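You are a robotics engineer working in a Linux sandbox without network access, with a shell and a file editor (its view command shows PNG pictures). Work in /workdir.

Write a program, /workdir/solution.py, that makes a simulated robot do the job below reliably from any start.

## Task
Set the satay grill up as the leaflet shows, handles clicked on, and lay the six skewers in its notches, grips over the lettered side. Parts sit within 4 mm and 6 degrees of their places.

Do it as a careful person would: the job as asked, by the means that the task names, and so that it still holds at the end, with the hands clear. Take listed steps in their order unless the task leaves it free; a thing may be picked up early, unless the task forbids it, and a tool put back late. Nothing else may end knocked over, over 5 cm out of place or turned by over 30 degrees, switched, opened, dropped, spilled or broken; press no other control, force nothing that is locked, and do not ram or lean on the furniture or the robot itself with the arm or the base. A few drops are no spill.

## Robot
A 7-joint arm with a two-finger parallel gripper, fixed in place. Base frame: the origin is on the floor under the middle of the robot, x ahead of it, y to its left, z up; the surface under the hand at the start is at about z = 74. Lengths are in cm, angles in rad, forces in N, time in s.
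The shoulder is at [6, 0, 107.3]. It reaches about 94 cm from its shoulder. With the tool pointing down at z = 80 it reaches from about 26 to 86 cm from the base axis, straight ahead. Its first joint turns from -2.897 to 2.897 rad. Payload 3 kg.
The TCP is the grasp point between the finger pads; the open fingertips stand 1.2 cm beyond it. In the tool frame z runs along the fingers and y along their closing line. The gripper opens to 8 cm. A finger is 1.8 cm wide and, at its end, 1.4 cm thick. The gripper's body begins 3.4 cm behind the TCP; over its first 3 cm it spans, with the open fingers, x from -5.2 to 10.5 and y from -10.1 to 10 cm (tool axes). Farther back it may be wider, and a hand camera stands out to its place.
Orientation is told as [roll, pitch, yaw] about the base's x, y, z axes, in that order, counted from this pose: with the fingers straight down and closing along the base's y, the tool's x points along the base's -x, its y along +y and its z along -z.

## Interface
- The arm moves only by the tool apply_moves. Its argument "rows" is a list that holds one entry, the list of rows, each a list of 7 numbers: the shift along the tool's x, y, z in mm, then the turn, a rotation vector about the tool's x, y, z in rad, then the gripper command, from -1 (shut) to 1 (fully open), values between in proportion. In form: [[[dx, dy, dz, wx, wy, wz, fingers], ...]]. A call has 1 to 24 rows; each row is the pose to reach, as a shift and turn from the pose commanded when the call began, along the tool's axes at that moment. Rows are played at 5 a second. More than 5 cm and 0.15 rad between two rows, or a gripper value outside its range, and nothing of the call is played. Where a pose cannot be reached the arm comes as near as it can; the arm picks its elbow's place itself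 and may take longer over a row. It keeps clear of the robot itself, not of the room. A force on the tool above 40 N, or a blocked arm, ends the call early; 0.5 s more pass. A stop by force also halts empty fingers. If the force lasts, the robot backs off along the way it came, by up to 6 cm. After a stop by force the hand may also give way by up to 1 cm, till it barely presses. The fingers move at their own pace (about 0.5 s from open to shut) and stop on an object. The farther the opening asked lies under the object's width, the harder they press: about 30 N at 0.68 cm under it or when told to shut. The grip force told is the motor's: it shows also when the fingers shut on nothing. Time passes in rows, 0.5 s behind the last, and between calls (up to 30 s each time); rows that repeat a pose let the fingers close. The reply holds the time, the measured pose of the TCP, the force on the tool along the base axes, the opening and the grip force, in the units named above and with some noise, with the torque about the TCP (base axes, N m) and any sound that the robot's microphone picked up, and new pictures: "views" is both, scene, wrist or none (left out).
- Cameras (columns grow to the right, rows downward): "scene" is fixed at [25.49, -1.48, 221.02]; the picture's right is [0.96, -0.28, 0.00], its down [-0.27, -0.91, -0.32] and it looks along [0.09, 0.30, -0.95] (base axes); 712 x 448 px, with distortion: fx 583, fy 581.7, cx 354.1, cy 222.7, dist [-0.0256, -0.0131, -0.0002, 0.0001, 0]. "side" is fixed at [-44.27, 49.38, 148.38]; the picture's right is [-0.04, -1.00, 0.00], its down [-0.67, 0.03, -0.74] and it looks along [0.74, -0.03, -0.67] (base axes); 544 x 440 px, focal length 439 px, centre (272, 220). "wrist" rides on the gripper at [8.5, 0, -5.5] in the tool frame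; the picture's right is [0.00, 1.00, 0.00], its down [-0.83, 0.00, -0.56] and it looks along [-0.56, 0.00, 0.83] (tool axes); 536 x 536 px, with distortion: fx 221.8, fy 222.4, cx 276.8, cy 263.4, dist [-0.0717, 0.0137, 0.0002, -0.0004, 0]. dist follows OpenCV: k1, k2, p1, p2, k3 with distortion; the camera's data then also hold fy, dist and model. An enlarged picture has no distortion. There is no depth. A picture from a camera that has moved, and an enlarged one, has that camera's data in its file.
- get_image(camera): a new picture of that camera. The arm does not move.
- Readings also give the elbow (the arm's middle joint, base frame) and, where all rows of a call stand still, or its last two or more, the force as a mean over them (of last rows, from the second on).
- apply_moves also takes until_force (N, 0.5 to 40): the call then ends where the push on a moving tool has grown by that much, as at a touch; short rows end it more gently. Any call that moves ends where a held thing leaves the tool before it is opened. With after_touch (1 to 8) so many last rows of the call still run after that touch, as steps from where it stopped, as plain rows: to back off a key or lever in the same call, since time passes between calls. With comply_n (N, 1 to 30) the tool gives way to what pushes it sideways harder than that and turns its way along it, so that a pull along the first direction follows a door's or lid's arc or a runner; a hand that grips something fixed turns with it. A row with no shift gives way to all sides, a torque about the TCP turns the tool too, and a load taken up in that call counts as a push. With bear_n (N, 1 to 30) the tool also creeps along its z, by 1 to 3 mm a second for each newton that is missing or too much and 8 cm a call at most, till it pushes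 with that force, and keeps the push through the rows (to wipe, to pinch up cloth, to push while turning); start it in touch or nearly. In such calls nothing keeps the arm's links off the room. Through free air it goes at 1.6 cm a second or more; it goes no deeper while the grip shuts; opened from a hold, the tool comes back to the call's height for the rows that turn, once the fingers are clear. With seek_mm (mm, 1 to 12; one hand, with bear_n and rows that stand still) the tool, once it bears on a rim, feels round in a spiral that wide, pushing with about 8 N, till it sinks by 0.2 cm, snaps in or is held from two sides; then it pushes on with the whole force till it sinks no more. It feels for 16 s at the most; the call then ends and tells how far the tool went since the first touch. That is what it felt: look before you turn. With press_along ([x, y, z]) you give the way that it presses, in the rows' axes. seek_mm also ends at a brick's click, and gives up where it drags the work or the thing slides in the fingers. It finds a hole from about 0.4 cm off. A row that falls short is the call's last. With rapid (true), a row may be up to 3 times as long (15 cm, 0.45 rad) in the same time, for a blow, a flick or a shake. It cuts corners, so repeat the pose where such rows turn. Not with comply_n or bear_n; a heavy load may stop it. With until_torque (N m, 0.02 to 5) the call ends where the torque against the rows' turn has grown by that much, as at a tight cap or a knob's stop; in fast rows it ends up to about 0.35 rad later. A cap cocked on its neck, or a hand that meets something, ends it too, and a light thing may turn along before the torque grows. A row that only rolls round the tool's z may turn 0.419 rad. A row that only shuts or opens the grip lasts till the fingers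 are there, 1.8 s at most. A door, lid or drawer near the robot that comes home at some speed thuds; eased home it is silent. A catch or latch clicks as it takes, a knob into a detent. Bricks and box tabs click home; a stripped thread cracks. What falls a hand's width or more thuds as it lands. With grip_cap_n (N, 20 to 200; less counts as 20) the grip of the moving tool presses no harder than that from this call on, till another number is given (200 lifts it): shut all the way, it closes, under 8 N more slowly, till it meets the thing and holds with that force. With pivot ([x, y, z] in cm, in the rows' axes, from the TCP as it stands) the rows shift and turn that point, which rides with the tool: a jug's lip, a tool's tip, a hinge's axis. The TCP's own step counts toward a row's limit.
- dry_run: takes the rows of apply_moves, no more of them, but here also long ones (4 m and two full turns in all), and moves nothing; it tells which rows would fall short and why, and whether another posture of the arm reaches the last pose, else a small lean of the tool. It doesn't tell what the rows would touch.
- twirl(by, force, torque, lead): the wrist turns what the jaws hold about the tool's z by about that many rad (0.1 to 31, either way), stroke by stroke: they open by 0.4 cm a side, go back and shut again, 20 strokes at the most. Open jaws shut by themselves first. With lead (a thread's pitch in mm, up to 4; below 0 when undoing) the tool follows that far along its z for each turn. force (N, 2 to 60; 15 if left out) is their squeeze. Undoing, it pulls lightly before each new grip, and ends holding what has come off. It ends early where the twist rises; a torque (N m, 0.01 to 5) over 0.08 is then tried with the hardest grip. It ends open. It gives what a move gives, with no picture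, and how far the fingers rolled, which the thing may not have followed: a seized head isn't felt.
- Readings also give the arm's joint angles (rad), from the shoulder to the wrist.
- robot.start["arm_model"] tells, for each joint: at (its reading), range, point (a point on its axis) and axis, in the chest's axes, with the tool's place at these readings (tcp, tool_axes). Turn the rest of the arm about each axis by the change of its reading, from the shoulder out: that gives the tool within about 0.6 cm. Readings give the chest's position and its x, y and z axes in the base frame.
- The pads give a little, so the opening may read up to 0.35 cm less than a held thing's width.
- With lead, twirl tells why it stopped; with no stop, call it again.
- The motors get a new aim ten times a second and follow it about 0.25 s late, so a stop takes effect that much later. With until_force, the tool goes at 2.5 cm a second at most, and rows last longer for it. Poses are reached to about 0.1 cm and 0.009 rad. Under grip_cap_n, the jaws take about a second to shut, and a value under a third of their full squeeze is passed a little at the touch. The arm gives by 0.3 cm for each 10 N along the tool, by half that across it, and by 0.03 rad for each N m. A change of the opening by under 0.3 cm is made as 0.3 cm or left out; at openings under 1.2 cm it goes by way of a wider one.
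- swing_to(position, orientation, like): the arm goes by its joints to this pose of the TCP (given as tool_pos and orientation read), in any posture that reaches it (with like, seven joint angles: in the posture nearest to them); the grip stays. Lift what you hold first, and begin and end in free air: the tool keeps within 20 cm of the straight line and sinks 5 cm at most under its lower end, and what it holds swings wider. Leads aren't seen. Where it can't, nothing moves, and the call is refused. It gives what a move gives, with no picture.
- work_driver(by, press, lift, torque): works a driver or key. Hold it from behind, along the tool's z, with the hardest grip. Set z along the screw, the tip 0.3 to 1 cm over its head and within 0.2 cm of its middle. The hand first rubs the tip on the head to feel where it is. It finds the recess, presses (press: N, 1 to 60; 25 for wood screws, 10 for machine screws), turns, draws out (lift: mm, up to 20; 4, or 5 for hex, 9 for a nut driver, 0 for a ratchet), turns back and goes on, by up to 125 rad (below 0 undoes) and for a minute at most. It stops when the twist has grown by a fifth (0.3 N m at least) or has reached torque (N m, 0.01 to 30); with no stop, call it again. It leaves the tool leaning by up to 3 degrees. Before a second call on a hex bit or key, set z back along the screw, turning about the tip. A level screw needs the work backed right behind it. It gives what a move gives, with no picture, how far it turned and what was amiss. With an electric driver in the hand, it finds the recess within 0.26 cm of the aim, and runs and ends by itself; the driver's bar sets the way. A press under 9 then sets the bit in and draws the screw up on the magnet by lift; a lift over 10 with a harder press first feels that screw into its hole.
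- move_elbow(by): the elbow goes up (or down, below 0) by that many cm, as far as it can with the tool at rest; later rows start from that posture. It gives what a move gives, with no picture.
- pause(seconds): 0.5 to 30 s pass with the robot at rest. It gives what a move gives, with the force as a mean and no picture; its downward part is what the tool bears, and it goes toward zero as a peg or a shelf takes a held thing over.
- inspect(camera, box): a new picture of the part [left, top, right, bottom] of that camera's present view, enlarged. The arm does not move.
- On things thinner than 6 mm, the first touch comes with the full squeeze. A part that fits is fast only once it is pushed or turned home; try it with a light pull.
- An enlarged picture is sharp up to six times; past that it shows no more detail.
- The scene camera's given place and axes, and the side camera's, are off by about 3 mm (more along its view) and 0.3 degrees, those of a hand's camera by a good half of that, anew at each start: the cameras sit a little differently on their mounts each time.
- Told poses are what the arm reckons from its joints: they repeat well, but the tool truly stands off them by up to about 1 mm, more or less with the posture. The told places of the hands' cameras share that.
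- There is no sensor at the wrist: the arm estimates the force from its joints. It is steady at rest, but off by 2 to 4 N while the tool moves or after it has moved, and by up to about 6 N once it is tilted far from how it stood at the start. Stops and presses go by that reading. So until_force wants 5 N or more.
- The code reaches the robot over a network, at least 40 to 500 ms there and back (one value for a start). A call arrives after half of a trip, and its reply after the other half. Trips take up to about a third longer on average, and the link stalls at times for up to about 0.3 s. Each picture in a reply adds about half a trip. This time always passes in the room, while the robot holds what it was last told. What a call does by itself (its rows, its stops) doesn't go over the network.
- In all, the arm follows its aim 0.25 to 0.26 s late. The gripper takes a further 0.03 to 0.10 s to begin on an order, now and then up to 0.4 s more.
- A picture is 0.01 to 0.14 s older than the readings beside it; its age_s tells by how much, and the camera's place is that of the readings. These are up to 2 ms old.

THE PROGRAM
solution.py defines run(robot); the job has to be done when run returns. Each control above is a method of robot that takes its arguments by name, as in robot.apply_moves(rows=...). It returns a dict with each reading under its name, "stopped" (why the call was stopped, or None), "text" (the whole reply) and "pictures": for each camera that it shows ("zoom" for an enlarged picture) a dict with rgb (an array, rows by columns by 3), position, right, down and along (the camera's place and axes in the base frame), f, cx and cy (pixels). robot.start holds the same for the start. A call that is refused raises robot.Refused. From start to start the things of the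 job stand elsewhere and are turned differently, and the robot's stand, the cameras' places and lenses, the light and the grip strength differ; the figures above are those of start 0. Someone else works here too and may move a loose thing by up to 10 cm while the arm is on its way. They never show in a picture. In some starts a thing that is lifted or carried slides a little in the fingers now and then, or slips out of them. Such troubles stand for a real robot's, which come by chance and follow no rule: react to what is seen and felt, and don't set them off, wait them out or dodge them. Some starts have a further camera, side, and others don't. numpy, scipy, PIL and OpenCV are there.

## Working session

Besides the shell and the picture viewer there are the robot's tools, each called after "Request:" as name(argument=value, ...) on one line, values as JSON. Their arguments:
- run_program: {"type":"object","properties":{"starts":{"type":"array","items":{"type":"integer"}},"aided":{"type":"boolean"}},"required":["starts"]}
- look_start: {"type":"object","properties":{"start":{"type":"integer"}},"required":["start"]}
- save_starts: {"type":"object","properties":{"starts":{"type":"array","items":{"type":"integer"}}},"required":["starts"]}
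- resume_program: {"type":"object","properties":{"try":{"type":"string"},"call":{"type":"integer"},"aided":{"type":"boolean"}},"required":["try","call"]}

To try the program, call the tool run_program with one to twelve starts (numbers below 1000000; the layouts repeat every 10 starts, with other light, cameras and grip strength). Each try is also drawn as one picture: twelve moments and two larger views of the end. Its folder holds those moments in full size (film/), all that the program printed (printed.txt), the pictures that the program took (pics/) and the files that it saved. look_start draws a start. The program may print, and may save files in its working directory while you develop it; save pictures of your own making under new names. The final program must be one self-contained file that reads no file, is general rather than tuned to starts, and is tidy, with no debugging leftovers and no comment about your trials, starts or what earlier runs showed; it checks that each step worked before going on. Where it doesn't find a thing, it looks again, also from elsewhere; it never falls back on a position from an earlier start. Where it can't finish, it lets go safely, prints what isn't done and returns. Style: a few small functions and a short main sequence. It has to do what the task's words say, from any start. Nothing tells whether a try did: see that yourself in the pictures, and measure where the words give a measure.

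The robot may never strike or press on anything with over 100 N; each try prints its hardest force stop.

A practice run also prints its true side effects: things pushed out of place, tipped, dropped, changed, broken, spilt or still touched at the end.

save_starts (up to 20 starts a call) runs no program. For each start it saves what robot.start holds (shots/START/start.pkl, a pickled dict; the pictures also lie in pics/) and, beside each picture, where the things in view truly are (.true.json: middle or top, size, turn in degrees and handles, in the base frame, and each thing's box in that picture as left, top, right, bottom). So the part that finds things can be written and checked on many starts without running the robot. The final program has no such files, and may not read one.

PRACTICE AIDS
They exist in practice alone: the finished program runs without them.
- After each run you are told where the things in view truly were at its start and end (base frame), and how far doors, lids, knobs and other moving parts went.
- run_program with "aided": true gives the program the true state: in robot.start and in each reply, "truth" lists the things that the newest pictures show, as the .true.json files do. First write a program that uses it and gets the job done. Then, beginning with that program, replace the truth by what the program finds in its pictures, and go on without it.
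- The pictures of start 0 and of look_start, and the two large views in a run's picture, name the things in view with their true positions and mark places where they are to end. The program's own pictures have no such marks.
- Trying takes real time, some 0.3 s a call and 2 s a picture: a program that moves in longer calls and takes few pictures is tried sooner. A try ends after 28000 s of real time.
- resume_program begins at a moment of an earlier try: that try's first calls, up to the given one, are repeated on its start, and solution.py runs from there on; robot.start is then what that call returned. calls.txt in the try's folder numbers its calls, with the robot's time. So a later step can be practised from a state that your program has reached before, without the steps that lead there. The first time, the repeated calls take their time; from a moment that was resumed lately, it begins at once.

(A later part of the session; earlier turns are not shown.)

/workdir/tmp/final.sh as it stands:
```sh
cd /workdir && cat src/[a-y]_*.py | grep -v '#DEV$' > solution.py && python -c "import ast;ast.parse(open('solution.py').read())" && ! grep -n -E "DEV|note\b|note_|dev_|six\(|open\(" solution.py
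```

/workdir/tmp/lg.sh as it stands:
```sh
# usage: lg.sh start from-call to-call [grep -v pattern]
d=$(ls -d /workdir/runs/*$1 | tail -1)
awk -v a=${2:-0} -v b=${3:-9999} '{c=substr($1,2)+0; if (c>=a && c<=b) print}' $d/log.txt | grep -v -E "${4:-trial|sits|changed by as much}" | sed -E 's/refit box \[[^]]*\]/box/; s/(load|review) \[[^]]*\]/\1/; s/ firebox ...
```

```bash
cd /workdir; W=200 sh tmp/lg.sh 064_start155 96 175 'trial|changed by|sits|load|box' | cut -c1-180 | head -60;  W=200 sh tmp/lg.sh 064_start170 105 130 'trial|changed by|sits|load|box' | cut -c1-180 | head -30
```

```text
[98] locate [5.01 70.57 73.96 77. 0.1 0.04] s=0.86 n=179 err=[0.1 0. 0. 0.] log
[100] locate [5.24 80.16 74.02 76.22 0. -0.02] s=0.53 n=133 err=[3.7 -0.1 0. -1.8] log
[100] PLAN log [51.33 59.66 73.98 48.76 0. 0.02] grip [-3.3 0. 2.4 0. 0. 0.] 5.500 None
[103] locate [51.35 59.71 73.98 48.69 -0.02 0.02] s=0.89 n=179 err=[0.1 -0.1 0. -0.3] log
[105] locate [51.24 60.32 73.98 49.91 -0.02 0.01] s=0.21 n=17 err=[0.5 0.4 0. 0.9] log
[105] TROUBLE the log is not where it was
[112] finds log [(np.float64(0.94), 0.96, 366), (np.float64(0.47), 0.93, 168), (np.float64(0.46), 0.2, 199), (np.float64(0.45), 0.15, 409), (np.float64(0.41), 0.25, 171), (np.float
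[112] seen [51.33 59.71 73.99 48.76 0.01 -0.05] s=0.96 n=366 err=[0.1 -0.1 0. -0.2] log
[112] PLAN log [51.33 59.71 73.99 48.76 0.01 -0.05] grip [-3.3 0. 2.4 0. 0. 0.] 5.500 None
[115] locate [51.3 59.72 73.99 48.69 0. -0.05] s=0.91 n=179 err=[0.1 -0.1 0. -0.3] log
[117] locate [51.9 60.54 73.99 48.9 -0.01 -0.05] s=0.17 n=20 err=[1.1 0. 0. -0.1] log
[123] pinch log 0.064 3.790 27.000
[132] lowered -0.002
[137] review s=0.87 n=140 err=[0. 0. 0.1 -0.3] log off [-0.03 0.06 0. -0.3 0. 0.]
[137] PLAN log [19.4 73.87 73.99 158.42 0. 0.] grip [0. 0. 2.4 0. 0. 0.] 5.500 None
[140] locate [19.4 73.99 73.99 157.72 0. 0.01] s=0.90 n=179 err=[0. 0. 0. -0.3] log
[142] locate [19.34 74. 73.99 157.64 -0.01 0.02] s=0.87 n=179 err=[0. 0. 0. -0.4] log
[148] pinch log 0.015 3.790 27.600
[158] lowered 0.013
[164] review s=0.96 n=143 err=[-0.1 -0.1 0.1 -0.3] log off [-0.09 0.02 0. -0.32 0.04 -0.01]
[164] review s=0.83 n=141 err=[-0.1 0. 0.1 -0.2] log off [-0.02 0.07 0. -0.24 -0.01 0.]
[164] PLAN log [5.24 80.16 74.02 76.22 0. -0.02] grip [-3.3 0. 2.4 0. 0. 0.] 5.500 None
[167] locate [4.12 79.08 74.02 77.73 0.03 -0.01] s=0.86 n=179 err=[0.1 0. 0. -0.3] log
[167] PLAN log [4.12 79.08 74.02 77.73 0.03 -0.01] grip [-3.3 0. 2.4 0. 0. 0.] 5.500 None
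[169] locate [4.09 79.09 74.03 77.74 0.04 0.] s=0.81 n=179 err=[0.1 0. 0. -0.3] log
[171] locate [4.11 79.13 74.03 77.77 0.07 -0.01] s=0.80 n=179 err=[0.1 0. 0. -0.2] log
[106] review s=0.84 n=408 err=[0.1 -0.2 0.2 0.2] grate off [0.12 -0.06 0.01 0.12 -0.02 -0.01]
[106] PLAN log [9.47 65.12 74.03 13.85 0. 0.02] grip [0. 0. 2.4 0. 0. 0.] 5.500 None
[109] locate [9.39 65.16 74.1 13.26 -0.02 0.] s=0.83 n=179 err=[-0.1 0. 0.1 0.3] log
[111] locate [10.52 77.48 74.1 47.23 0. 0.] s=0.24 n=101 err=[-3. -0.2 0.1 -75.8] log
[111] TROUBLE the log is not where it was
[118] finds log [(np.float64(0.99), 0.93, 452), (np.float64(0.67), 0.26, 126), (np.float64(0.58), 0.14, 379), (np.float64(0.48), 0.33, 182), (np.float64(0.48), 0.3, 258), (np.float
[118] seen [9.09 57.76 74.07 20.78 -0.03 -0.02] s=0.93 n=452 err=[-0.1 0. 0.1 -0.2] log
[118] PLAN log [9.09 57.76 74.07 20.78 -0.03 -0.02] grip [0. 0. 2.4 0. 0. 0.] 5.500 None
[122] locate [9.13 57.66 74.07 20.86 -0.04 -0.04] s=0.84 n=179 err=[-0.1 0.1 0.1 -0.1] log
[124] locate [9.08 57.65 74.07 20.8 -0.03 -0.03] s=0.87 n=179 err=[0. 0.1 0.1 -0.2] log
[130] pinch log -0.020 3.780 34.300
```

```bash
cd /workdir; sh tmp/final.sh; wc -l solution.py; awk 'length>140' solution.py | wc -l; python -m pyflakes solution.py 2>&1 | head; python - <<'E'
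import ast,re,collections
s=open('/workdir/solution.py').read(); t=ast.parse(s)
names=set()
for n in ast.walk(t):
    if isinstance(n,(ast.FunctionDef,ast.ClassDef)): names.add(n.name)
for n in t.body:
    if isinstance(n,ast.Assign):
        for x in n.targets:
            for y in ast.walk(x):
                if isinstance(y,ast.Name): names.add(y.id)
    if isinstance(n,(ast.Import,ast.ImportFrom)):
        for a in n.names: names.add((a.asname or a.name).split('.')[0])
print([n for n in names if len(re.findall(r'\b'+n+r'\b',s))<2])
E
sed -n 1,30p solution.py; cp solution.py old/final_v2.py
```

```text
1648 solution.py
0
python3.13: No module named pyflakes
['run']
"""Sets up the satay grill: handles, grate, charcoal, rails and skewers, in the leaflet's order.

Lengths are in cm, angles in rad, poses are 4 x 4 matrices in the base frame.
"""
import itertools
from contextlib import suppress
from dataclasses import dataclass, field, replace
from functools import lru_cache

import cv2
import numpy as np
from numpy.linalg import inv, norm
from scipy import ndimage
from scipy.spatial import ConvexHull
from scipy.spatial.transform import Rotation

PI = np.pi
DEG = PI / 180


class Trouble(Exception):
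    """A step did not go as planned."""


# ---------------------------------------------------------------- poses

def pose(x=0.0, y=0.0, z=0.0, yaw=0.0, pitch=0.0, roll=0.0):
    T = np.eye(4)
    T[:3, :3] = Rotation.from_euler('xyz', [roll, pitch, yaw]).as_matrix()
    T[:3, 3] = x, y, z
```

Request:
run_program(starts=[310,311,312,313,314,315,316,317,318,319])

```text
start 310: the program ran to its end; ended at 715 s after 484 calls; force stops 0; side effects: none; picture: runs/066_start310/film.png
truly, at the start (base frame, cm): grill firebox middle [39.8, 41.1, 79.1], turned -46.0 degrees; fire grate middle [20.2, 57.0, 76.2], turned 46.0 degrees; charcoal log middle [9.3, 65.1, 75.7], turned 103.0 degrees; charcoal log middle [36.2, 80.6, 75.7], turned 87.0 degrees; charcoal log middle [12.3, 75.1, 75.7], turned -147.0 degrees; charcoal log middle [23.5, 80.1, 75.7], turned 25.0 degrees; notched rail middle [27.5, 29.0, 76.3], turned -41.0 degrees; notched rail middle [30.4, 32.3, 76.3], turned -41.0 degrees; shrimp skewer middle [47.5, 7.2, 75.4], turned -123.0 degrees; vegetable skewer middle [72.4, 19.7, 75.6], turned -150.0 degrees; shrimp skewer middle [56.6, 9.7, 75.5], turned 45.0 degrees; shrimp skewer middle [60.2, 13.3, 75.5], turned 45.0 degrees; vegetable skewer middle [67.7, 38.6, 74.8], turned -143.0 degrees; shrimp skewer middle [63.8, 16.9, 75.5], turned 45.0 degrees; grill handle middle [-5.2, 65.8, 75.2], turned -88.0 degrees; grill handle middle [3.4, 53.8, 75.2], turned 150.0 degrees
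truly, at the end (base frame, cm): grill firebox middle [39.8, 41.1, 79.1], turned -46.0 degrees; fire grate middle [39.7, 41.1, 80.4], turned -46.0 degrees; charcoal log middle [33.2, 47.7, 80.5], turned 134.0 degrees; charcoal log middle [42.5, 38.4, 80.5], turned 135.0 degrees; charcoal log middle [46.2, 34.4, 80.5], turned 134.0 degrees; charcoal log middle [37.0, 43.9, 80.5], turned -46.0 degrees; notched rail middle [35.3, 36.7, 84.0], turned 134.0 degrees; notched rail middle [44.2, 45.6, 84.0], turned 134.0 degrees; shrimp skewer middle [30.1, 47.4, 85.0], turned -45.0 degrees; vegetable skewer middle [33.4, 44.3, 85.0], turned -45.0 degrees; shrimp skewer middle [36.5, 41.2, 85.0], turned -45.0 degrees; shrimp skewer middle [39.7, 37.9, 85.0], turned -46.0 degrees; vegetable skewer middle [42.7, 34.6, 85.0], turned -45.0 degrees; shrimp skewer middle [45.9, 31.4, 85.0], turned -45.0 degrees; grill handle middle [51.2, 29.4, 81.7], turned -45.0 degrees; grill handle middle [28.4, 52.8, 81.7], turned 134.0 degrees

start 311: the program ran to its end; ended at 653 s after 489 calls; force stops 0; side effects: none; picture: runs/066_start311/film.png
truly, at the start (base frame, cm): grill firebox middle [55.6, 33.3, 79.1], turned -47.0 degrees; fire grate middle [35.1, 54.7, 76.2], turned 60.0 degrees; charcoal log middle [18.4, 62.1, 75.7], turned -41.0 degrees; charcoal log middle [37.6, 77.8, 75.7], turned -71.0 degrees; charcoal log middle [22.8, 72.0, 75.7], turned 49.0 degrees; charcoal log middle [55.1, 50.7, 75.7], turned -134.0 degrees; notched rail middle [42.3, 22.3, 76.3], turned -46.0 degrees; notched rail middle [45.4, 25.4, 76.3], turned -46.0 degrees; shrimp skewer middle [64.1, -4.0, 75.1], turned -128.0 degrees; vegetable skewer middle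 [81.6, 13.4, 75.6], turned 45.0 degrees; shrimp skewer middle [70.7, 2.6, 75.5], turned 45.0 degrees; shrimp skewer middle [74.4, 6.2, 75.5], turned 45.0 degrees; vegetable skewer middle [86.1, 15.3, 75.6], turned -132.0 degrees; shrimp skewer middle [78.0, 9.8, 75.5], turned 45.0 degrees; grill handle middle [9.9, 56.2, 75.2], turned 31.0 degrees; grill handle middle [18.1, 44.9, 75.2], turned 59.0 degrees
truly, at the end (base frame, cm): grill firebox middle [55.6, 33.3, 79.1], turned -47.0 degrees; fire grate middle [55.8, 33.1, 80.4], turned -47.0 degrees; charcoal log middle [49.4, 40.1, 80.5], turned -48.0 degrees; charcoal log middle [58.2, 30.4, 80.5], turned -47.0 degrees; charcoal log middle [62.0, 26.4, 80.5], turned -47.0 degrees; charcoal log middle [53.1, 36.1, 80.5], turned 133.0 degrees; notched rail middle [51.0, 29.0, 84.0], turned 132.0 degrees; notched rail middle [60.4, 37.5, 84.0], turned 132.0 degrees; shrimp skewer middle [46.3, 39.9, 85.0], turned -48.0 degrees; vegetable skewer middle [58.5, 26.7, 85.0], turned -47.0 degrees; shrimp skewer middle [52.4, 33.3, 85.0], turned -48.0 degrees; shrimp skewer middle [55.4, 30.0, 85.0], turned -47.0 degrees; vegetable skewer middle [49.4, 36.7, 85.0], turned -48.0 degrees; shrimp skewer middle [61.4, 23.4, 85.0], turned -48.0 degrees; grill handle middle [66.7, 21.3, 81.7], turned -48.0 degrees; grill handle middle [44.6, 45.3, 81.7], turned -47.0 degrees

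start 312: the program ran to its end; ended at 944 s after 601 calls; force stops 0; side effects: none; picture: runs/066_start312/film.png
truly, at the start (base frame, cm): grill firebox middle [46.8, 34.4, 79.1], turned -51.0 degrees; fire grate middle [28.2, 53.8, 76.2], turned 49.0 degrees; charcoal log middle [5.3, 55.6, 75.7], turned -61.0 degrees; charcoal log middle [43.1, 79.4, 75.7], turned -140.0 degrees; charcoal log middle [37.4, 74.4, 75.7], turned -138.0 degrees; charcoal log middle [58.0, 48.3, 75.7], turned 3.0 degrees; notched rail middle [37.1, 17.5, 76.3], turned -50.0 degrees; notched rail middle [40.4, 20.3, 76.3], turned -50.0 degrees; shrimp skewer middle [58.3, -5.4, 75.1], turned -142.0 degrees; vegetable skewer middle [75.6, 11.9, 75.6], turned 40.0 degrees; shrimp skewer middle [63.8, 2.1, 75.5], turned 40.0 degrees; shrimp skewer middle [67.7, 5.4, 75.5], turned 40.0 degrees; vegetable skewer middle [72.2, 37.4, 74.8], turned -136.0 degrees; shrimp skewer middle [71.7, 8.7, 75.5], turned 40.0 degrees; grill handle middle [16.0, 39.3, 75.2], turned 79.0 degrees; grill handle middle [17.9, 60.5, 75.2], turned 118.0 degrees
truly, at the end (base frame, cm): grill firebox middle [46.8, 34.4, 79.1], turned -51.0 degrees; fire grate middle [46.9, 34.4, 80.4], turned -51.0 degrees; charcoal log middle [40.9, 41.5, 80.5], turned -51.0 degrees; charcoal log middle [49.1, 31.3, 80.5], turned 129.0 degrees; charcoal log middle [44.4, 37.4, 80.5], turned 128.0 degrees; charcoal log middle [52.7, 27.2, 80.5], turned -52.0 degrees; notched rail middle [42.0, 30.4, 84.0], turned 129.0 degrees; notched rail middle [51.7, 38.4, 84.0], turned 129.0 degrees; shrimp skewer middle [46.5, 31.3, 85.1], turned -51.0 degrees; vegetable skewer middle [40.7, 38.1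, 85.1], turned -51.0 degrees; shrimp skewer middle [51.9, 24.1, 85.0], turned -51.0 degrees; shrimp skewer middle [38.1, 41.7, 85.1], turned -51.0 degrees; vegetable skewer middle [49.1, 27.6, 85.1], turned -51.0 degrees; shrimp skewer middle [43.5, 34.6, 85.1], turned -51.0 degrees; grill handle middle [36.7, 47.1, 81.7], turned -50.0 degrees; grill handle middle [57.0, 21.6, 81.7], turned 129.0 degrees
Trying again: the arm was stopped on its way (stopped in row 15: the held thing left the tool; the commanded pose is now the measured one)
Trying again: the arm was stopped on its way (stopped in row 8: the held thing left the tool; the commanded pose is now the measured one)
Trying again: the arm was stopped on its way (stopped in row 3: the held thing left the tool; the commanded pose is now the measured one)

start 313: the program ran to its end; ended at 724 s after 485 calls; force stops 1, the hardest at 40 N; side effects: none; picture: runs/066_start313/film.png
truly, at the start (base frame, cm): grill firebox middle [52.0, 14.6, 79.1], turned -92.0 degrees; fire grate middle [53.0, 41.7, 76.2], turned 0.0 degrees; charcoal log middle [44.6, 60.5, 75.7], turned -143.0 degrees; charcoal log middle [71.4, 31.9, 75.7], turned 77.0 degrees; charcoal log middle [56.3, 57.8, 75.7], turned -175.0 degrees; charcoal log middle [66.7, 57.7, 75.7], turned 74.0 degrees; notched rail middle [35.3, 18.3, 76.3], turned -91.0 degrees; notched rail middle [39.7, 18.2, 76.3], turned -91.0 degrees; shrimp skewer middle [36.0, -12.8, 75.5], turned 2.0 degrees; vegetable skewer middle [69.2, 13.7, 74.8], turned -163.0 degrees; shrimp skewer middle [42.3, -18.3, 75.5], turned -3.0 degrees; shrimp skewer middle [47.4, -18.5, 75.5], turned -3.0 degrees; vegetable skewer middle [60.3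, -21.4, 75.6], turned 2.0 degrees; shrimp skewer middle [52.5, -18.7, 75.5], turned -3.0 degrees; grill handle middle [34.5, 48.6, 75.2], turned -21.0 degrees; grill handle middle [33.1, 63.1, 75.2], turned 53.0 degrees
truly, at the end (base frame, cm): grill firebox middle [52.0, 14.6, 79.1], turned -92.0 degrees; fire grate middle [52.0, 14.6, 80.4], turned -92.0 degrees; charcoal log middle [52.2, 24.0, 80.5], turned 87.0 degrees; charcoal log middle [51.7, 5.2, 80.5], turned -92.0 degrees; charcoal log middle [52.1, 18.6, 80.5], turned 89.0 degrees; charcoal log middle [52.0, 10.8, 80.5], turned -92.0 degrees; notched rail middle [45.7, 14.8, 84.0], turned -92.0 degrees; notched rail middle [58.3, 14.4, 84.0], turned 89.0 degrees; shrimp skewer middle [50.0, 25.9, 85.0], turned -91.0 degrees; vegetable skewer middle [49.5, 8.0, 85.0], turned -91.0 degrees; shrimp skewer middle [49.6, 16.9, 85.0], turned -92.0 degrees; shrimp skewer middle [49.5, 12.5, 85.0], turned -91.0 degrees; vegetable skewer middle [49.9, 21.4, 85.0], turned -92.0 degrees; shrimp skewer middle [49.2, 3.5, 85.0], turned -92.0 degrees; grill handle middle [52.5, 30.9, 81.7], turned -92.0 degrees; grill handle middle [51.6, -1.7, 81.7], turned -91.0 degrees

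start 314: the program ran to its end; ended at 706 s after 491 calls; force stops 0; side effects: none; picture: runs/066_start314/film.png
truly, at the start (base frame, cm): grill firebox middle [58.7, 22.6, 79.1], turned -41.0 degrees; fire grate middle [37.7, 39.0, 76.2], turned 48.0 degrees; charcoal log middle [16.9, 55.0, 75.7], turned -80.0 degrees; charcoal log middle [42.0, 71.8, 75.7], turned -67.0 degrees; charcoal log middle [33.5, 63.1, 75.7], turned 123.0 degrees; charcoal log middle [29.2, 50.2, 75.7], turned -68.0 degrees; notched rail middle [42.2, 8.3, 76.3], turned -49.0 degrees; notched rail middle [45.5, 11.2, 76.3], turned -49.0 degrees; shrimp skewer middle [61.3, -14.3, 75.2], turned -135.0 degrees; vegetable skewer middle [82.6, -1.9, 75.6], turned 45.0 degrees; shrimp skewer middle [71.8, -12.7, 75.5], turned 45.0 degrees; shrimp skewer middle [75.4, -9.1, 75.5], turned 45.0 degrees; vegetable skewer middle [86.2, 1.7, 75.6], turned 45.0 degrees; shrimp skewer middle [79.0, -5.5, 75.5], turned 45.0 degrees; grill handle middle [13.9, 40.1, 75.2], turned -78.0 degrees; grill handle middle [25.9, 24.2, 75.2], turned -106.0 degrees
truly, at the end (base frame, cm): grill firebox middle [58.7, 22.6, 79.1], turned -41.0 degrees; fire grate middle [58.6, 22.6, 80.4], turned 139.0 degrees; charcoal log middle [65.7, 16.5, 80.5], turned -41.0 degrees; charcoal log middle [61.5, 20.1, 80.5], turned -41.0 degrees; charcoal log middle [55.8, 25.2, 80.5], turned 139.0 degrees; charcoal log middle [51.6, 28.6, 80.5], turned -41.0 degrees; notched rail middle [54.5, 17.8, 84.0], turned 139.0 degrees; notched rail middle [62.7, 27.4, 84.0], turned 139.0 degrees; shrimp skewer middle [48.6, 28.1, 85.0], turned -40.0 degrees; vegetable skewer middle [52.1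, 25.3, 85.0], turned -41.0 degrees; shrimp skewer middle [55.4, 22.3, 85.0], turned -41.0 degrees; shrimp skewer middle [58.8, 19.3, 85.0], turned -41.0 degrees; vegetable skewer middle [62.2, 16.5, 85.0], turned -41.0 degrees; shrimp skewer middle [65.6, 13.4, 85.0], turned -41.0 degrees; grill handle middle [71.0, 11.9, 81.7], turned -41.0 degrees; grill handle middle [46.4, 33.2, 81.7], turned 139.0 degrees
Trying again: the arm was stopped on its way (stopped in row 3: the held thing left the tool; the commanded pose is now the measured one)

start 315: the program ran to its end; ended at 656 s after 465 calls; force stops 0; side effects: none; picture: runs/066_start315/film.png
truly, at the start (base frame, cm): grill firebox middle [47.7, 41.4, 79.1], turned -40.0 degrees; fire grate middle [31.5, 60.9, 76.2], turned 46.0 degrees; charcoal log middle [5.0, 70.5, 75.7], turned -13.0 degrees; charcoal log middle [19.4, 74.0, 75.7], turned -112.0 degrees; charcoal log middle [51.3, 59.7, 75.7], turned -41.0 degrees; charcoal log middle [44.1, 78.2, 75.7], turned -141.0 degrees; notched rail middle [33.6, 29.8, 76.3], turned -44.0 degrees; notched rail middle [36.6, 33.0, 76.3], turned -44.0 degrees; shrimp skewer middle [60.2, 1.9, 75.5], turned 45.0 degrees; vegetable skewer middle [74.5, 16.4, 75.6], turned 45.0 degrees; shrimp skewer middle [63.8, 5.5, 75.5], turned 45.0 degrees; shrimp skewer middle [67.3, 9.2, 75.5], turned 45.0 degrees; vegetable skewer middle [82.7, 22.6, 75.4], turned -103.0 degrees; shrimp skewer middle [70.9, 12.8, 75.5], turned 45.0 degrees; grill handle middle [9.2, 56.0, 75.2], turned 76.0 degrees; grill handle middle [18.1, 43.9, 75.2], turned 54.0 degrees
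truly, at the end (base frame, cm): grill firebox middle [47.7, 41.4, 79.1], turned -40.0 degrees; fire grate middle [47.8, 41.4, 80.4], turned -40.0 degrees; charcoal log middle [40.5, 47.5, 80.5], turned -40.0 degrees; charcoal log middle [44.6, 43.9, 80.5], turned 140.0 degrees; charcoal log middle [54.8, 35.4, 80.5], turned -40.0 degrees; charcoal log middle [50.5, 39.0, 80.5], turned 140.0 degrees; notched rail middle [43.6, 36.6, 84.0], turned 140.0 degrees; notched rail middle [51.7, 46.3, 84.0], turned 140.0 degrees; shrimp skewer middle [37.6, 46.9, 85.0], turned -40.0 degrees; vegetable skewer middle [51.3, 35.3, 85.0], turned -40.0 degrees; shrimp skewer middle [44.5, 41.1, 85.0], turned -40.0 degrees; shrimp skewer middle [47.8, 38.2, 85.0], turned -40.0 degrees; vegetable skewer middle [41.0, 44.1, 85.0], turned -39.0 degrees; shrimp skewer middle [54.7, 32.3, 85.0], turned -40.0 degrees; grill handle middle [60.2, 31.0, 81.7], turned -41.0 degrees; grill handle middle [35.2, 51.9, 81.7], turned -40.0 degrees

start 316: the program ran to its end; ended at 1152 s after 627 calls; force stops 0; side effects: none; picture: runs/066_start316/film.png
truly, at the start (base frame, cm): grill firebox middle [41.5, 40.5, 79.1], turned -42.0 degrees; fire grate middle [22.1, 59.9, 76.2], turned 45.0 degrees; charcoal log middle [3.5, 70.9, 75.7], turned -31.0 degrees; charcoal log middle [16.2, 75.3, 75.7], turned -101.0 degrees; charcoal log middle [37.6, 74.4, 75.7], turned -124.0 degrees; charcoal log middle [25.2, 83.9, 75.7], turned 138.0 degrees; notched rail middle [26.3, 30.0, 76.3], turned -47.0 degrees; notched rail middle [29.5, 33.0, 76.3], turned -47.0 degrees; shrimp skewer middle [50.6, 1.2, 75.2], turned 38.0 degrees; vegetable skewer middle [67.2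, 19.7, 75.6], turned 47.0 degrees; shrimp skewer middle [56.7, 8.5, 75.5], turned 47.0 degrees; shrimp skewer middle [60.2, 12.2, 75.5], turned 47.0 degrees; vegetable skewer middle [62.1, 40.7, 74.8], turned -116.0 degrees; shrimp skewer middle [63.7, 16.0, 75.5], turned 47.0 degrees; grill handle middle [2.3, 54.5, 75.2], turned 54.0 degrees; grill handle middle [10.6, 44.1, 75.2], turned 67.0 degrees
truly, at the end (base frame, cm): grill firebox middle [41.5, 40.5, 79.1], turned -42.0 degrees; fire grate middle [41.5, 40.5, 80.4], turned -42.0 degrees; charcoal log middle [34.5, 46.8, 80.5], turned -43.0 degrees; charcoal log middle [48.4, 34.3, 80.5], turned -42.0 degrees; charcoal log middle [38.6, 43.2, 80.5], turned 138.0 degrees; charcoal log middle [44.2, 38.1, 80.5], turned 136.0 degrees; notched rail middle [37.2, 35.9, 84.0], turned 138.0 degrees; notched rail middle [45.6, 45.2, 84.0], turned 138.0 degrees; shrimp skewer middle [31.7, 46.5, 85.0], turned -42.0 degrees; vegetable skewer middle [34.9, 43.3, 85.0], turned -42.0 degrees; shrimp skewer middle [38.2, 40.4, 85.0], turned -42.0 degrees; shrimp skewer middle [41.6, 37.3, 85.0], turned -42.0 degrees; vegetable skewer middle [44.9, 34.3, 85.0], turned -42.0 degrees; shrimp skewer middle [48.1, 31.2, 85.0], turned -42.0 degrees; grill handle middle [29.4, 51.5, 81.7], turned -43.0 degrees; grill handle middle [53.5, 29.5, 81.7], turned -42.0 degrees
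Trying again: the arm was stopped on its way (stopped in row 12: the held thing left the tool; the commanded pose is now the measured one)
Trying again: the handle is not where it was

start 317: the program ran to its end; ended at 747 s after 470 calls; force stops 0; side effects: none; picture: runs/066_start317/film.png
truly, at the start (base frame, cm): grill firebox middle [41.3, 49.9, 79.1], turned -36.0 degrees; fire grate middle [19.9, 65.1, 76.2], turned 44.0 degrees; charcoal log middle [-0.3, 80.8, 75.7], turned 137.0 degrees; charcoal log middle [16.7, 78.6, 75.7], turned 50.0 degrees; charcoal log middle [45.9, 65.3, 75.7], turned -144.0 degrees; charcoal log middle [30.0, 83.1, 75.7], turned 132.0 degrees; notched rail middle [28.7, 35.7, 76.3], turned -45.0 degrees; notched rail middle [31.8, 38.8, 76.3], turned -45.0 degrees; shrimp skewer middle [46.1, 13.1, 74.7], turned 46.0 degrees; vegetable skewer middle [68.1, 29.4, 75.6], turned 51.0 degrees; shrimp skewer middle [58.3, 13.1, 75.5], turned -129.0 degrees; shrimp skewer middle [61.7, 21.4, 75.5], turned 51.0 degrees; vegetable skewer middle [74.7, 31.7, 75.6], turned -138.0 degrees; shrimp skewer middle [64.9, 25.4, 75.5], turned 51.0 degrees; grill handle middle [2.3, 64.5, 75.2], turned 83.0 degrees; grill handle middle [10.4, 48.2, 75.2], turned -137.0 degrees
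truly, at the end (base frame, cm): grill firebox middle [41.3, 49.9, 79.1], turned -36.0 degrees; fire grate middle [41.3, 49.9, 80.4], turned -36.0 degrees; charcoal log middle [48.8, 44.3, 80.5], turned -36.0 degrees; charcoal log middle [33.8, 55.5, 80.5], turned -36.0 degrees; charcoal log middle [38.2, 52.1, 80.5], turned 143.0 degrees; charcoal log middle [44.4, 47.7, 80.5], turned 144.0 degrees; notched rail middle [37.6, 44.8, 84.0], turned 144.0 degrees; notched rail middle [45.2, 54.9, 84.0], turned 144.0 degrees; shrimp skewer middle [30.9, 54.6, 85.0], turned -37.0 degrees; vegetable skewer middle [34.5, 52.0, 85.0], turned -37.0 degrees; shrimp skewer middle [38.1, 49.3, 85.0], turned -37.0 degrees; shrimp skewer middle [41.7, 46.6, 85.0], turned -37.0 degrees; vegetable skewer middle [45.3, 43.9, 85.0], turned -37.0 degrees; shrimp skewer middle [48.9, 41.2, 85.0], turned -37.0 degrees; grill handle middle [54.4, 40.2, 81.7], turned -37.0 degrees; grill handle middle [28.2, 59.6, 81.7], turned 144.0 degrees

start 318: the program ran to its end; ended at 866 s after 552 calls; force stops 0; side effects: none; picture: runs/066_start318/film.png
truly, at the start (base frame, cm): grill firebox middle [60.0, 15.6, 79.1], turned -94.0 degrees; fire grate middle [58.0, 41.7, 76.2], turned 0.0 degrees; charcoal log middle [49.2, 54.0, 75.7], turned 0.0 degrees; charcoal log middle [55.0, 53.1, 75.7], turned -2.0 degrees; charcoal log middle [62.1, 55.5, 75.7], turned -3.0 degrees; charcoal log middle [73.2, 54.7, 75.7], turned -147.0 degrees; notched rail middle [41.4, 18.0, 76.3], turned -98.0 degrees; notched rail middle [45.8, 17.5, 76.3], turned -98.0 degrees; shrimp skewer middle [40.8, -17.7, 75.5], turned -1.0 degrees; vegetable skewer middle [61.2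, -17.9, 75.6], turned -1.0 degrees; shrimp skewer middle [45.9, -17.8, 75.5], turned -1.0 degrees; shrimp skewer middle [51.0, -17.8, 75.5], turned -1.0 degrees; vegetable skewer middle [83.1, -12.5, 74.8], turned 163.0 degrees; shrimp skewer middle [56.1, -17.9, 75.5], turned -1.0 degrees; grill handle middle [57.9, 66.7, 75.2], turned 100.0 degrees; grill handle middle [40.5, 49.2, 75.2], turned 0.0 degrees
truly, at the end (base frame, cm): grill firebox middle [60.0, 15.6, 79.1], turned -94.0 degrees; fire grate middle [60.0, 15.6, 80.4], turned -94.0 degrees; charcoal log middle [60.7, 25.1, 80.5], turned -96.0 degrees; charcoal log middle [59.4, 6.3, 80.5], turned 86.0 degrees; charcoal log middle [60.4, 19.6, 80.5], turned -94.0 degrees; charcoal log middle [59.7, 11.8, 80.5], turned 86.0 degrees; notched rail middle [53.7, 16.0, 84.0], turned -94.0 degrees; notched rail middle [66.3, 15.3, 84.0], turned -94.0 degrees; shrimp skewer middle [58.6, 27.0, 85.0], turned -94.0 degrees; vegetable skewer middle [58.3, 22.5, 85.0], turned -94.0 degrees; shrimp skewer middle [57.9, 18.0, 85.0], turned -94.0 degrees; shrimp skewer middle [57.5, 13.6, 85.0], turned -94.0 degrees; vegetable skewer middle [57.3, 9.0, 85.0], turned -93.0 degrees; shrimp skewer middle [56.9, 4.6, 85.0], turned -94.0 degrees; grill handle middle [58.9, -0.7, 81.7], turned -94.0 degrees; grill handle middle [61.2, 31.8, 81.7], turned -94.0 degrees
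Trying again: the arm was stopped on its way (stopped in row 5: the held thing left the tool; the commanded pose is now the measured one)

start 319: the program ran to its end; ended at 887 s after 412 calls; force stops 0; side effects: none; picture: runs/066_start319/film.png
truly, at the start (base frame, cm): grill firebox middle [39.6, 45.7, 79.1], turned 137.0 degrees; fire grate middle [15.9, 58.4, 76.2], turned 41.0 degrees; charcoal log middle [-11.6, 60.9, 75.7], turned 38.0 degrees; charcoal log middle [-1.9, 75.0, 75.7], turned 41.0 degrees; charcoal log middle [35.2, 78.9, 75.7], turned 78.0 degrees; charcoal log middle [17.1, 80.9, 75.7], turned -49.0 degrees; notched rail middle [23.8, 24.9, 76.3], turned -44.0 degrees; notched rail middle [26.9, 28.0, 76.3], turned -44.0 degrees; shrimp skewer middle [46.9, 5.8, 75.5], turned 45.0 degrees; vegetable skewer middle [61.2, 20.3, 75.6], turned 45.0 degrees; shrimp skewer middle [50.5, 9.4, 75.5], turned 45.0 degrees; shrimp skewer middle [54.0, 13.0, 75.5], turned 45.0 degrees; vegetable skewer middle [75.8, 29.5, 74.9], turned 101.0 degrees; shrimp skewer middle [57.6, 16.7, 75.5], turned 45.0 degrees; grill handle middle [6.2, 63.3, 75.2], turned 143.0 degrees; grill handle middle [21.5, 41.7, 75.2], turned -137.0 degrees
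truly, at the end (base frame, cm): grill firebox middle [39.6, 45.7, 79.1], turned 137.0 degrees; fire grate middle [39.7, 45.7, 80.4], turned 137.0 degrees; charcoal log middle [46.4, 39.2, 80.5], turned -43.0 degrees; charcoal log middle [32.9, 52.2, 80.5], turned 137.0 degrees; charcoal log middle [36.6, 48.4, 80.5], turned 136.0 degrees; charcoal log middle [42.3, 43.1, 80.5], turned 137.0 degrees; notched rail middle [43.9, 50.4, 84.0], turned -43.0 degrees; notched rail middle [29.2, 30.3, 74.1], turned -47.0 degrees; shrimp skewer middle [46.9, 5.8, 75.5], turned 45.0 degrees; vegetable skewer middle [61.2, 20.3, 75.6], turned 45.0 degrees; shrimp skewer middle [50.5, 9.4, 75.5], turned 45.0 degrees; shrimp skewer middle [54.0, 13.0, 75.5], turned 45.0 degrees; vegetable skewer middle [75.8, 29.5, 74.9], turned 101.0 degrees; shrimp skewer middle [57.6, 16.7, 75.5], turned 45.0 degrees; grill handle middle [51.4, 34.5, 81.7], turned -44.0 degrees; grill handle middle [27.7, 56.9, 81.7], turned -43.0 degrees
Trying again: the arm was stopped on its way (stopped in row 7: the held thing left the tool; the commanded pose is now the measured one)
Trying again: the rail was not felt
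Trying again: the rail was not felt
Trying again: no rail was found
Trying again: the fallen rail did not come upright
Trying again: no fallen rail can be reached
Trying again: no fallen rail can be reached
Trying again: no fallen rail can be reached
Trying again: no fallen rail can be reached
Stopped: no fallen rail can be reached. Not in place: rail, vegetable skewer, shrimp skewer, shrimp skewer, vegetable skewer, shrimp skewer, shrimp skewer
```

```bash
cd /workdir; ls runs/066_start319 runs/066_start319/film; ls runs/066_start319/pics | head -5; ls runs/066_start319/pics | wc -l; cat runs/066_start319/printed.txt | cut -c1-200; cat tmp/raw.py
```

```text
runs/066_start319:
calls.txt
film
film.png
pics
printed.txt
solution.py

runs/066_start319/film:
00_0s.png
01_20s.png
02_77s.png
03_105s.png
04_140s.png
05_203s.png
06_254s.png
07_355s.png
08_439s.png
09_558s.png
10_797s.png
11_887s.png
000_scene.json
000_scene.png
000_side.json
000_side.png
000_wrist.json
214
Trying again: the arm was stopped on its way (stopped in row 7: the held thing left the tool; the commanded pose is now the measured one)
Trying again: the rail was not felt
Trying again: the rail was not felt
Trying again: no rail was found
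Trying again: the fallen rail did not come upright
Trying again: no fallen rail can be reached
Trying again: no fallen rail can be reached
Trying again: no fallen rail can be reached
Trying again: no fallen rail can be reached
Stopped: no fallen rail can be reached. Not in place: rail, vegetable skewer, shrimp skewer, shrimp skewer, vegetable skewer, shrimp skewer, shrimp skewer
# usage: raw.py run gamma picname... : raw pictures of a run
import sys,cv2,numpy as np,glob
ims=[]
for n in sys.argv[3:]:
    f=glob.glob(f'/workdir/runs/{sys.argv[1]}/pics/{int(n):03d}_*.png')[0]
    im=(255*(cv2.imread(f)/255.)**float(sys.argv[2])).astype(np.uint8)[:440]; cv2.putText(im,n,(5,20),0,0.6,(0,255,255),2); ims.append(im)
cols=min(3,len(ims)); H=max(i.shape[0] for i in ims); W=max(i.shape[1] for i in ims)
M=np.zeros(((len(ims)+cols-1)//cols*H,cols*W,3),np.uint8)
for k,i in enumerate(ims): M[k//cols*H:k//cols*H+i.shape[0],k%cols*W:k%cols*W+i.shape[1]]=i
cv2.imwrite('/workdir/tmp/a.png',M)
```

View /workdir/runs/066_start319/film.png

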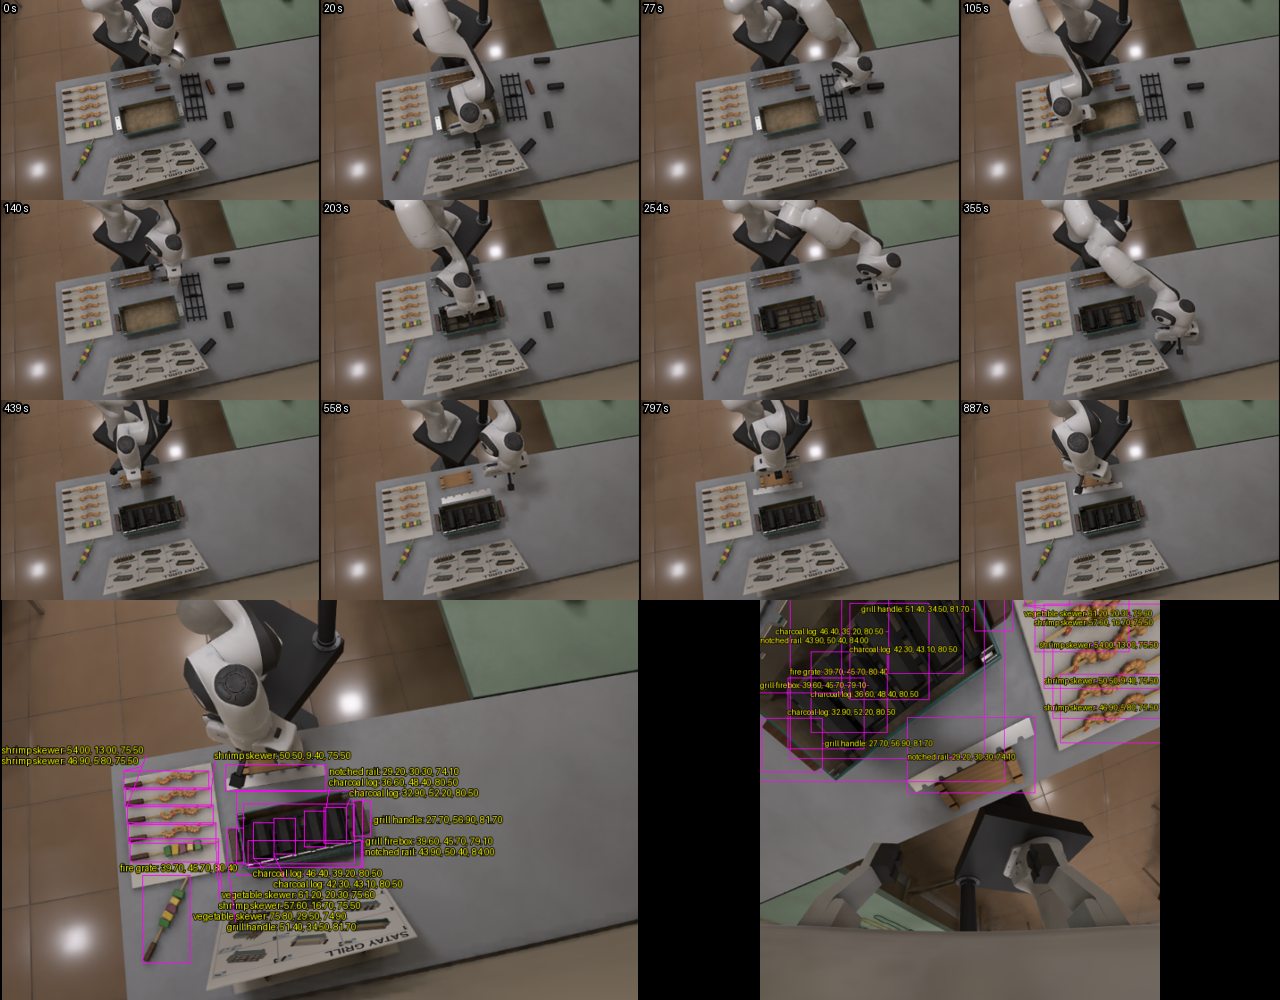

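```bash
cd /workdir; awk '$4=="get_image"{n++; printf "%s:%s(%ss) ", n, $1, $2}' runs/066_start319/calls.txt | tr ' ' '\n' | tail -42 | tr '\n' ' '; echo; ls runs/066_start319/pics/*.png | sed 's/.*\///' | tail -42 | tr '\n' ' '
```

```text
63:259(414.1s) 64:261(415.3s) 65:273(425.8s) 66:278(433.0s) 67:280(436.6s) 68:283(440.4s) 69:285(442.0s) 70:297(459.9s) 71:299(464.4s) 72:301(468.8s) 73:304(501.8s) 74:306(503.4s) 75:311(511.6s) 76:313(513.2s) 77:318(521.4s) 78:320(523.0s) 79:330(549.2s) 80:332(553.7s) 81:334(558.2s) 82:338(596.3s) 83:340(597.8s) 84:349(617.5s) 85:351(619.0s) 86:354(621.4s) 87:356(622.9s) 88:364(632.0s) 89:365(632.3s) 90:379(657.5s) 91:381(662.1s) 92:383(666.5s) 93:386(705.0s) 94:388(709.4s) 95:390(714.0s) 96:393(752.3s) 97:395(756.8s) 98:397(761.2s) 99:400(799.8s) 100:402(804.2s) 101:404(808.7s) 102:407(847.2s) 103:409(851.6s) 104:411(856.1s) 
292_wrist.png 294_wrist.png 307_wrist.png 312_wrist.png 314_wrist.png 318_wrist.png 320_wrist.png 332_wrist.png 335_wrist.png 337_wrist.png 341_wrist.png 343_wrist.png 348_wrist.png 350_wrist.png 355_wrist.png 357_wrist.png 368_wrist.png 370_wrist.png 373_wrist.png 378_wrist.png 380_wrist.png 389_wrist.png 391_wrist.png 394_wrist.png 396_wrist.png 405_wrist.png 406_wrist.png 420_wrist.png 423_wrist.png 425_wrist.png 429_wrist.png 431_wrist.png 433_wrist.png 437_wrist.png 439_wrist.png 441_wrist.png 445_wrist.png 447_wrist.png 449_wrist.png 453_wrist.png 455_wrist.png 457_wrist.png 
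```

```bash
cd /workdir; python tmp/raw.py 066_start319 0.7 332 337 343 357 368 380 391 396 405 420 423 425
```

```text
(no output)
```

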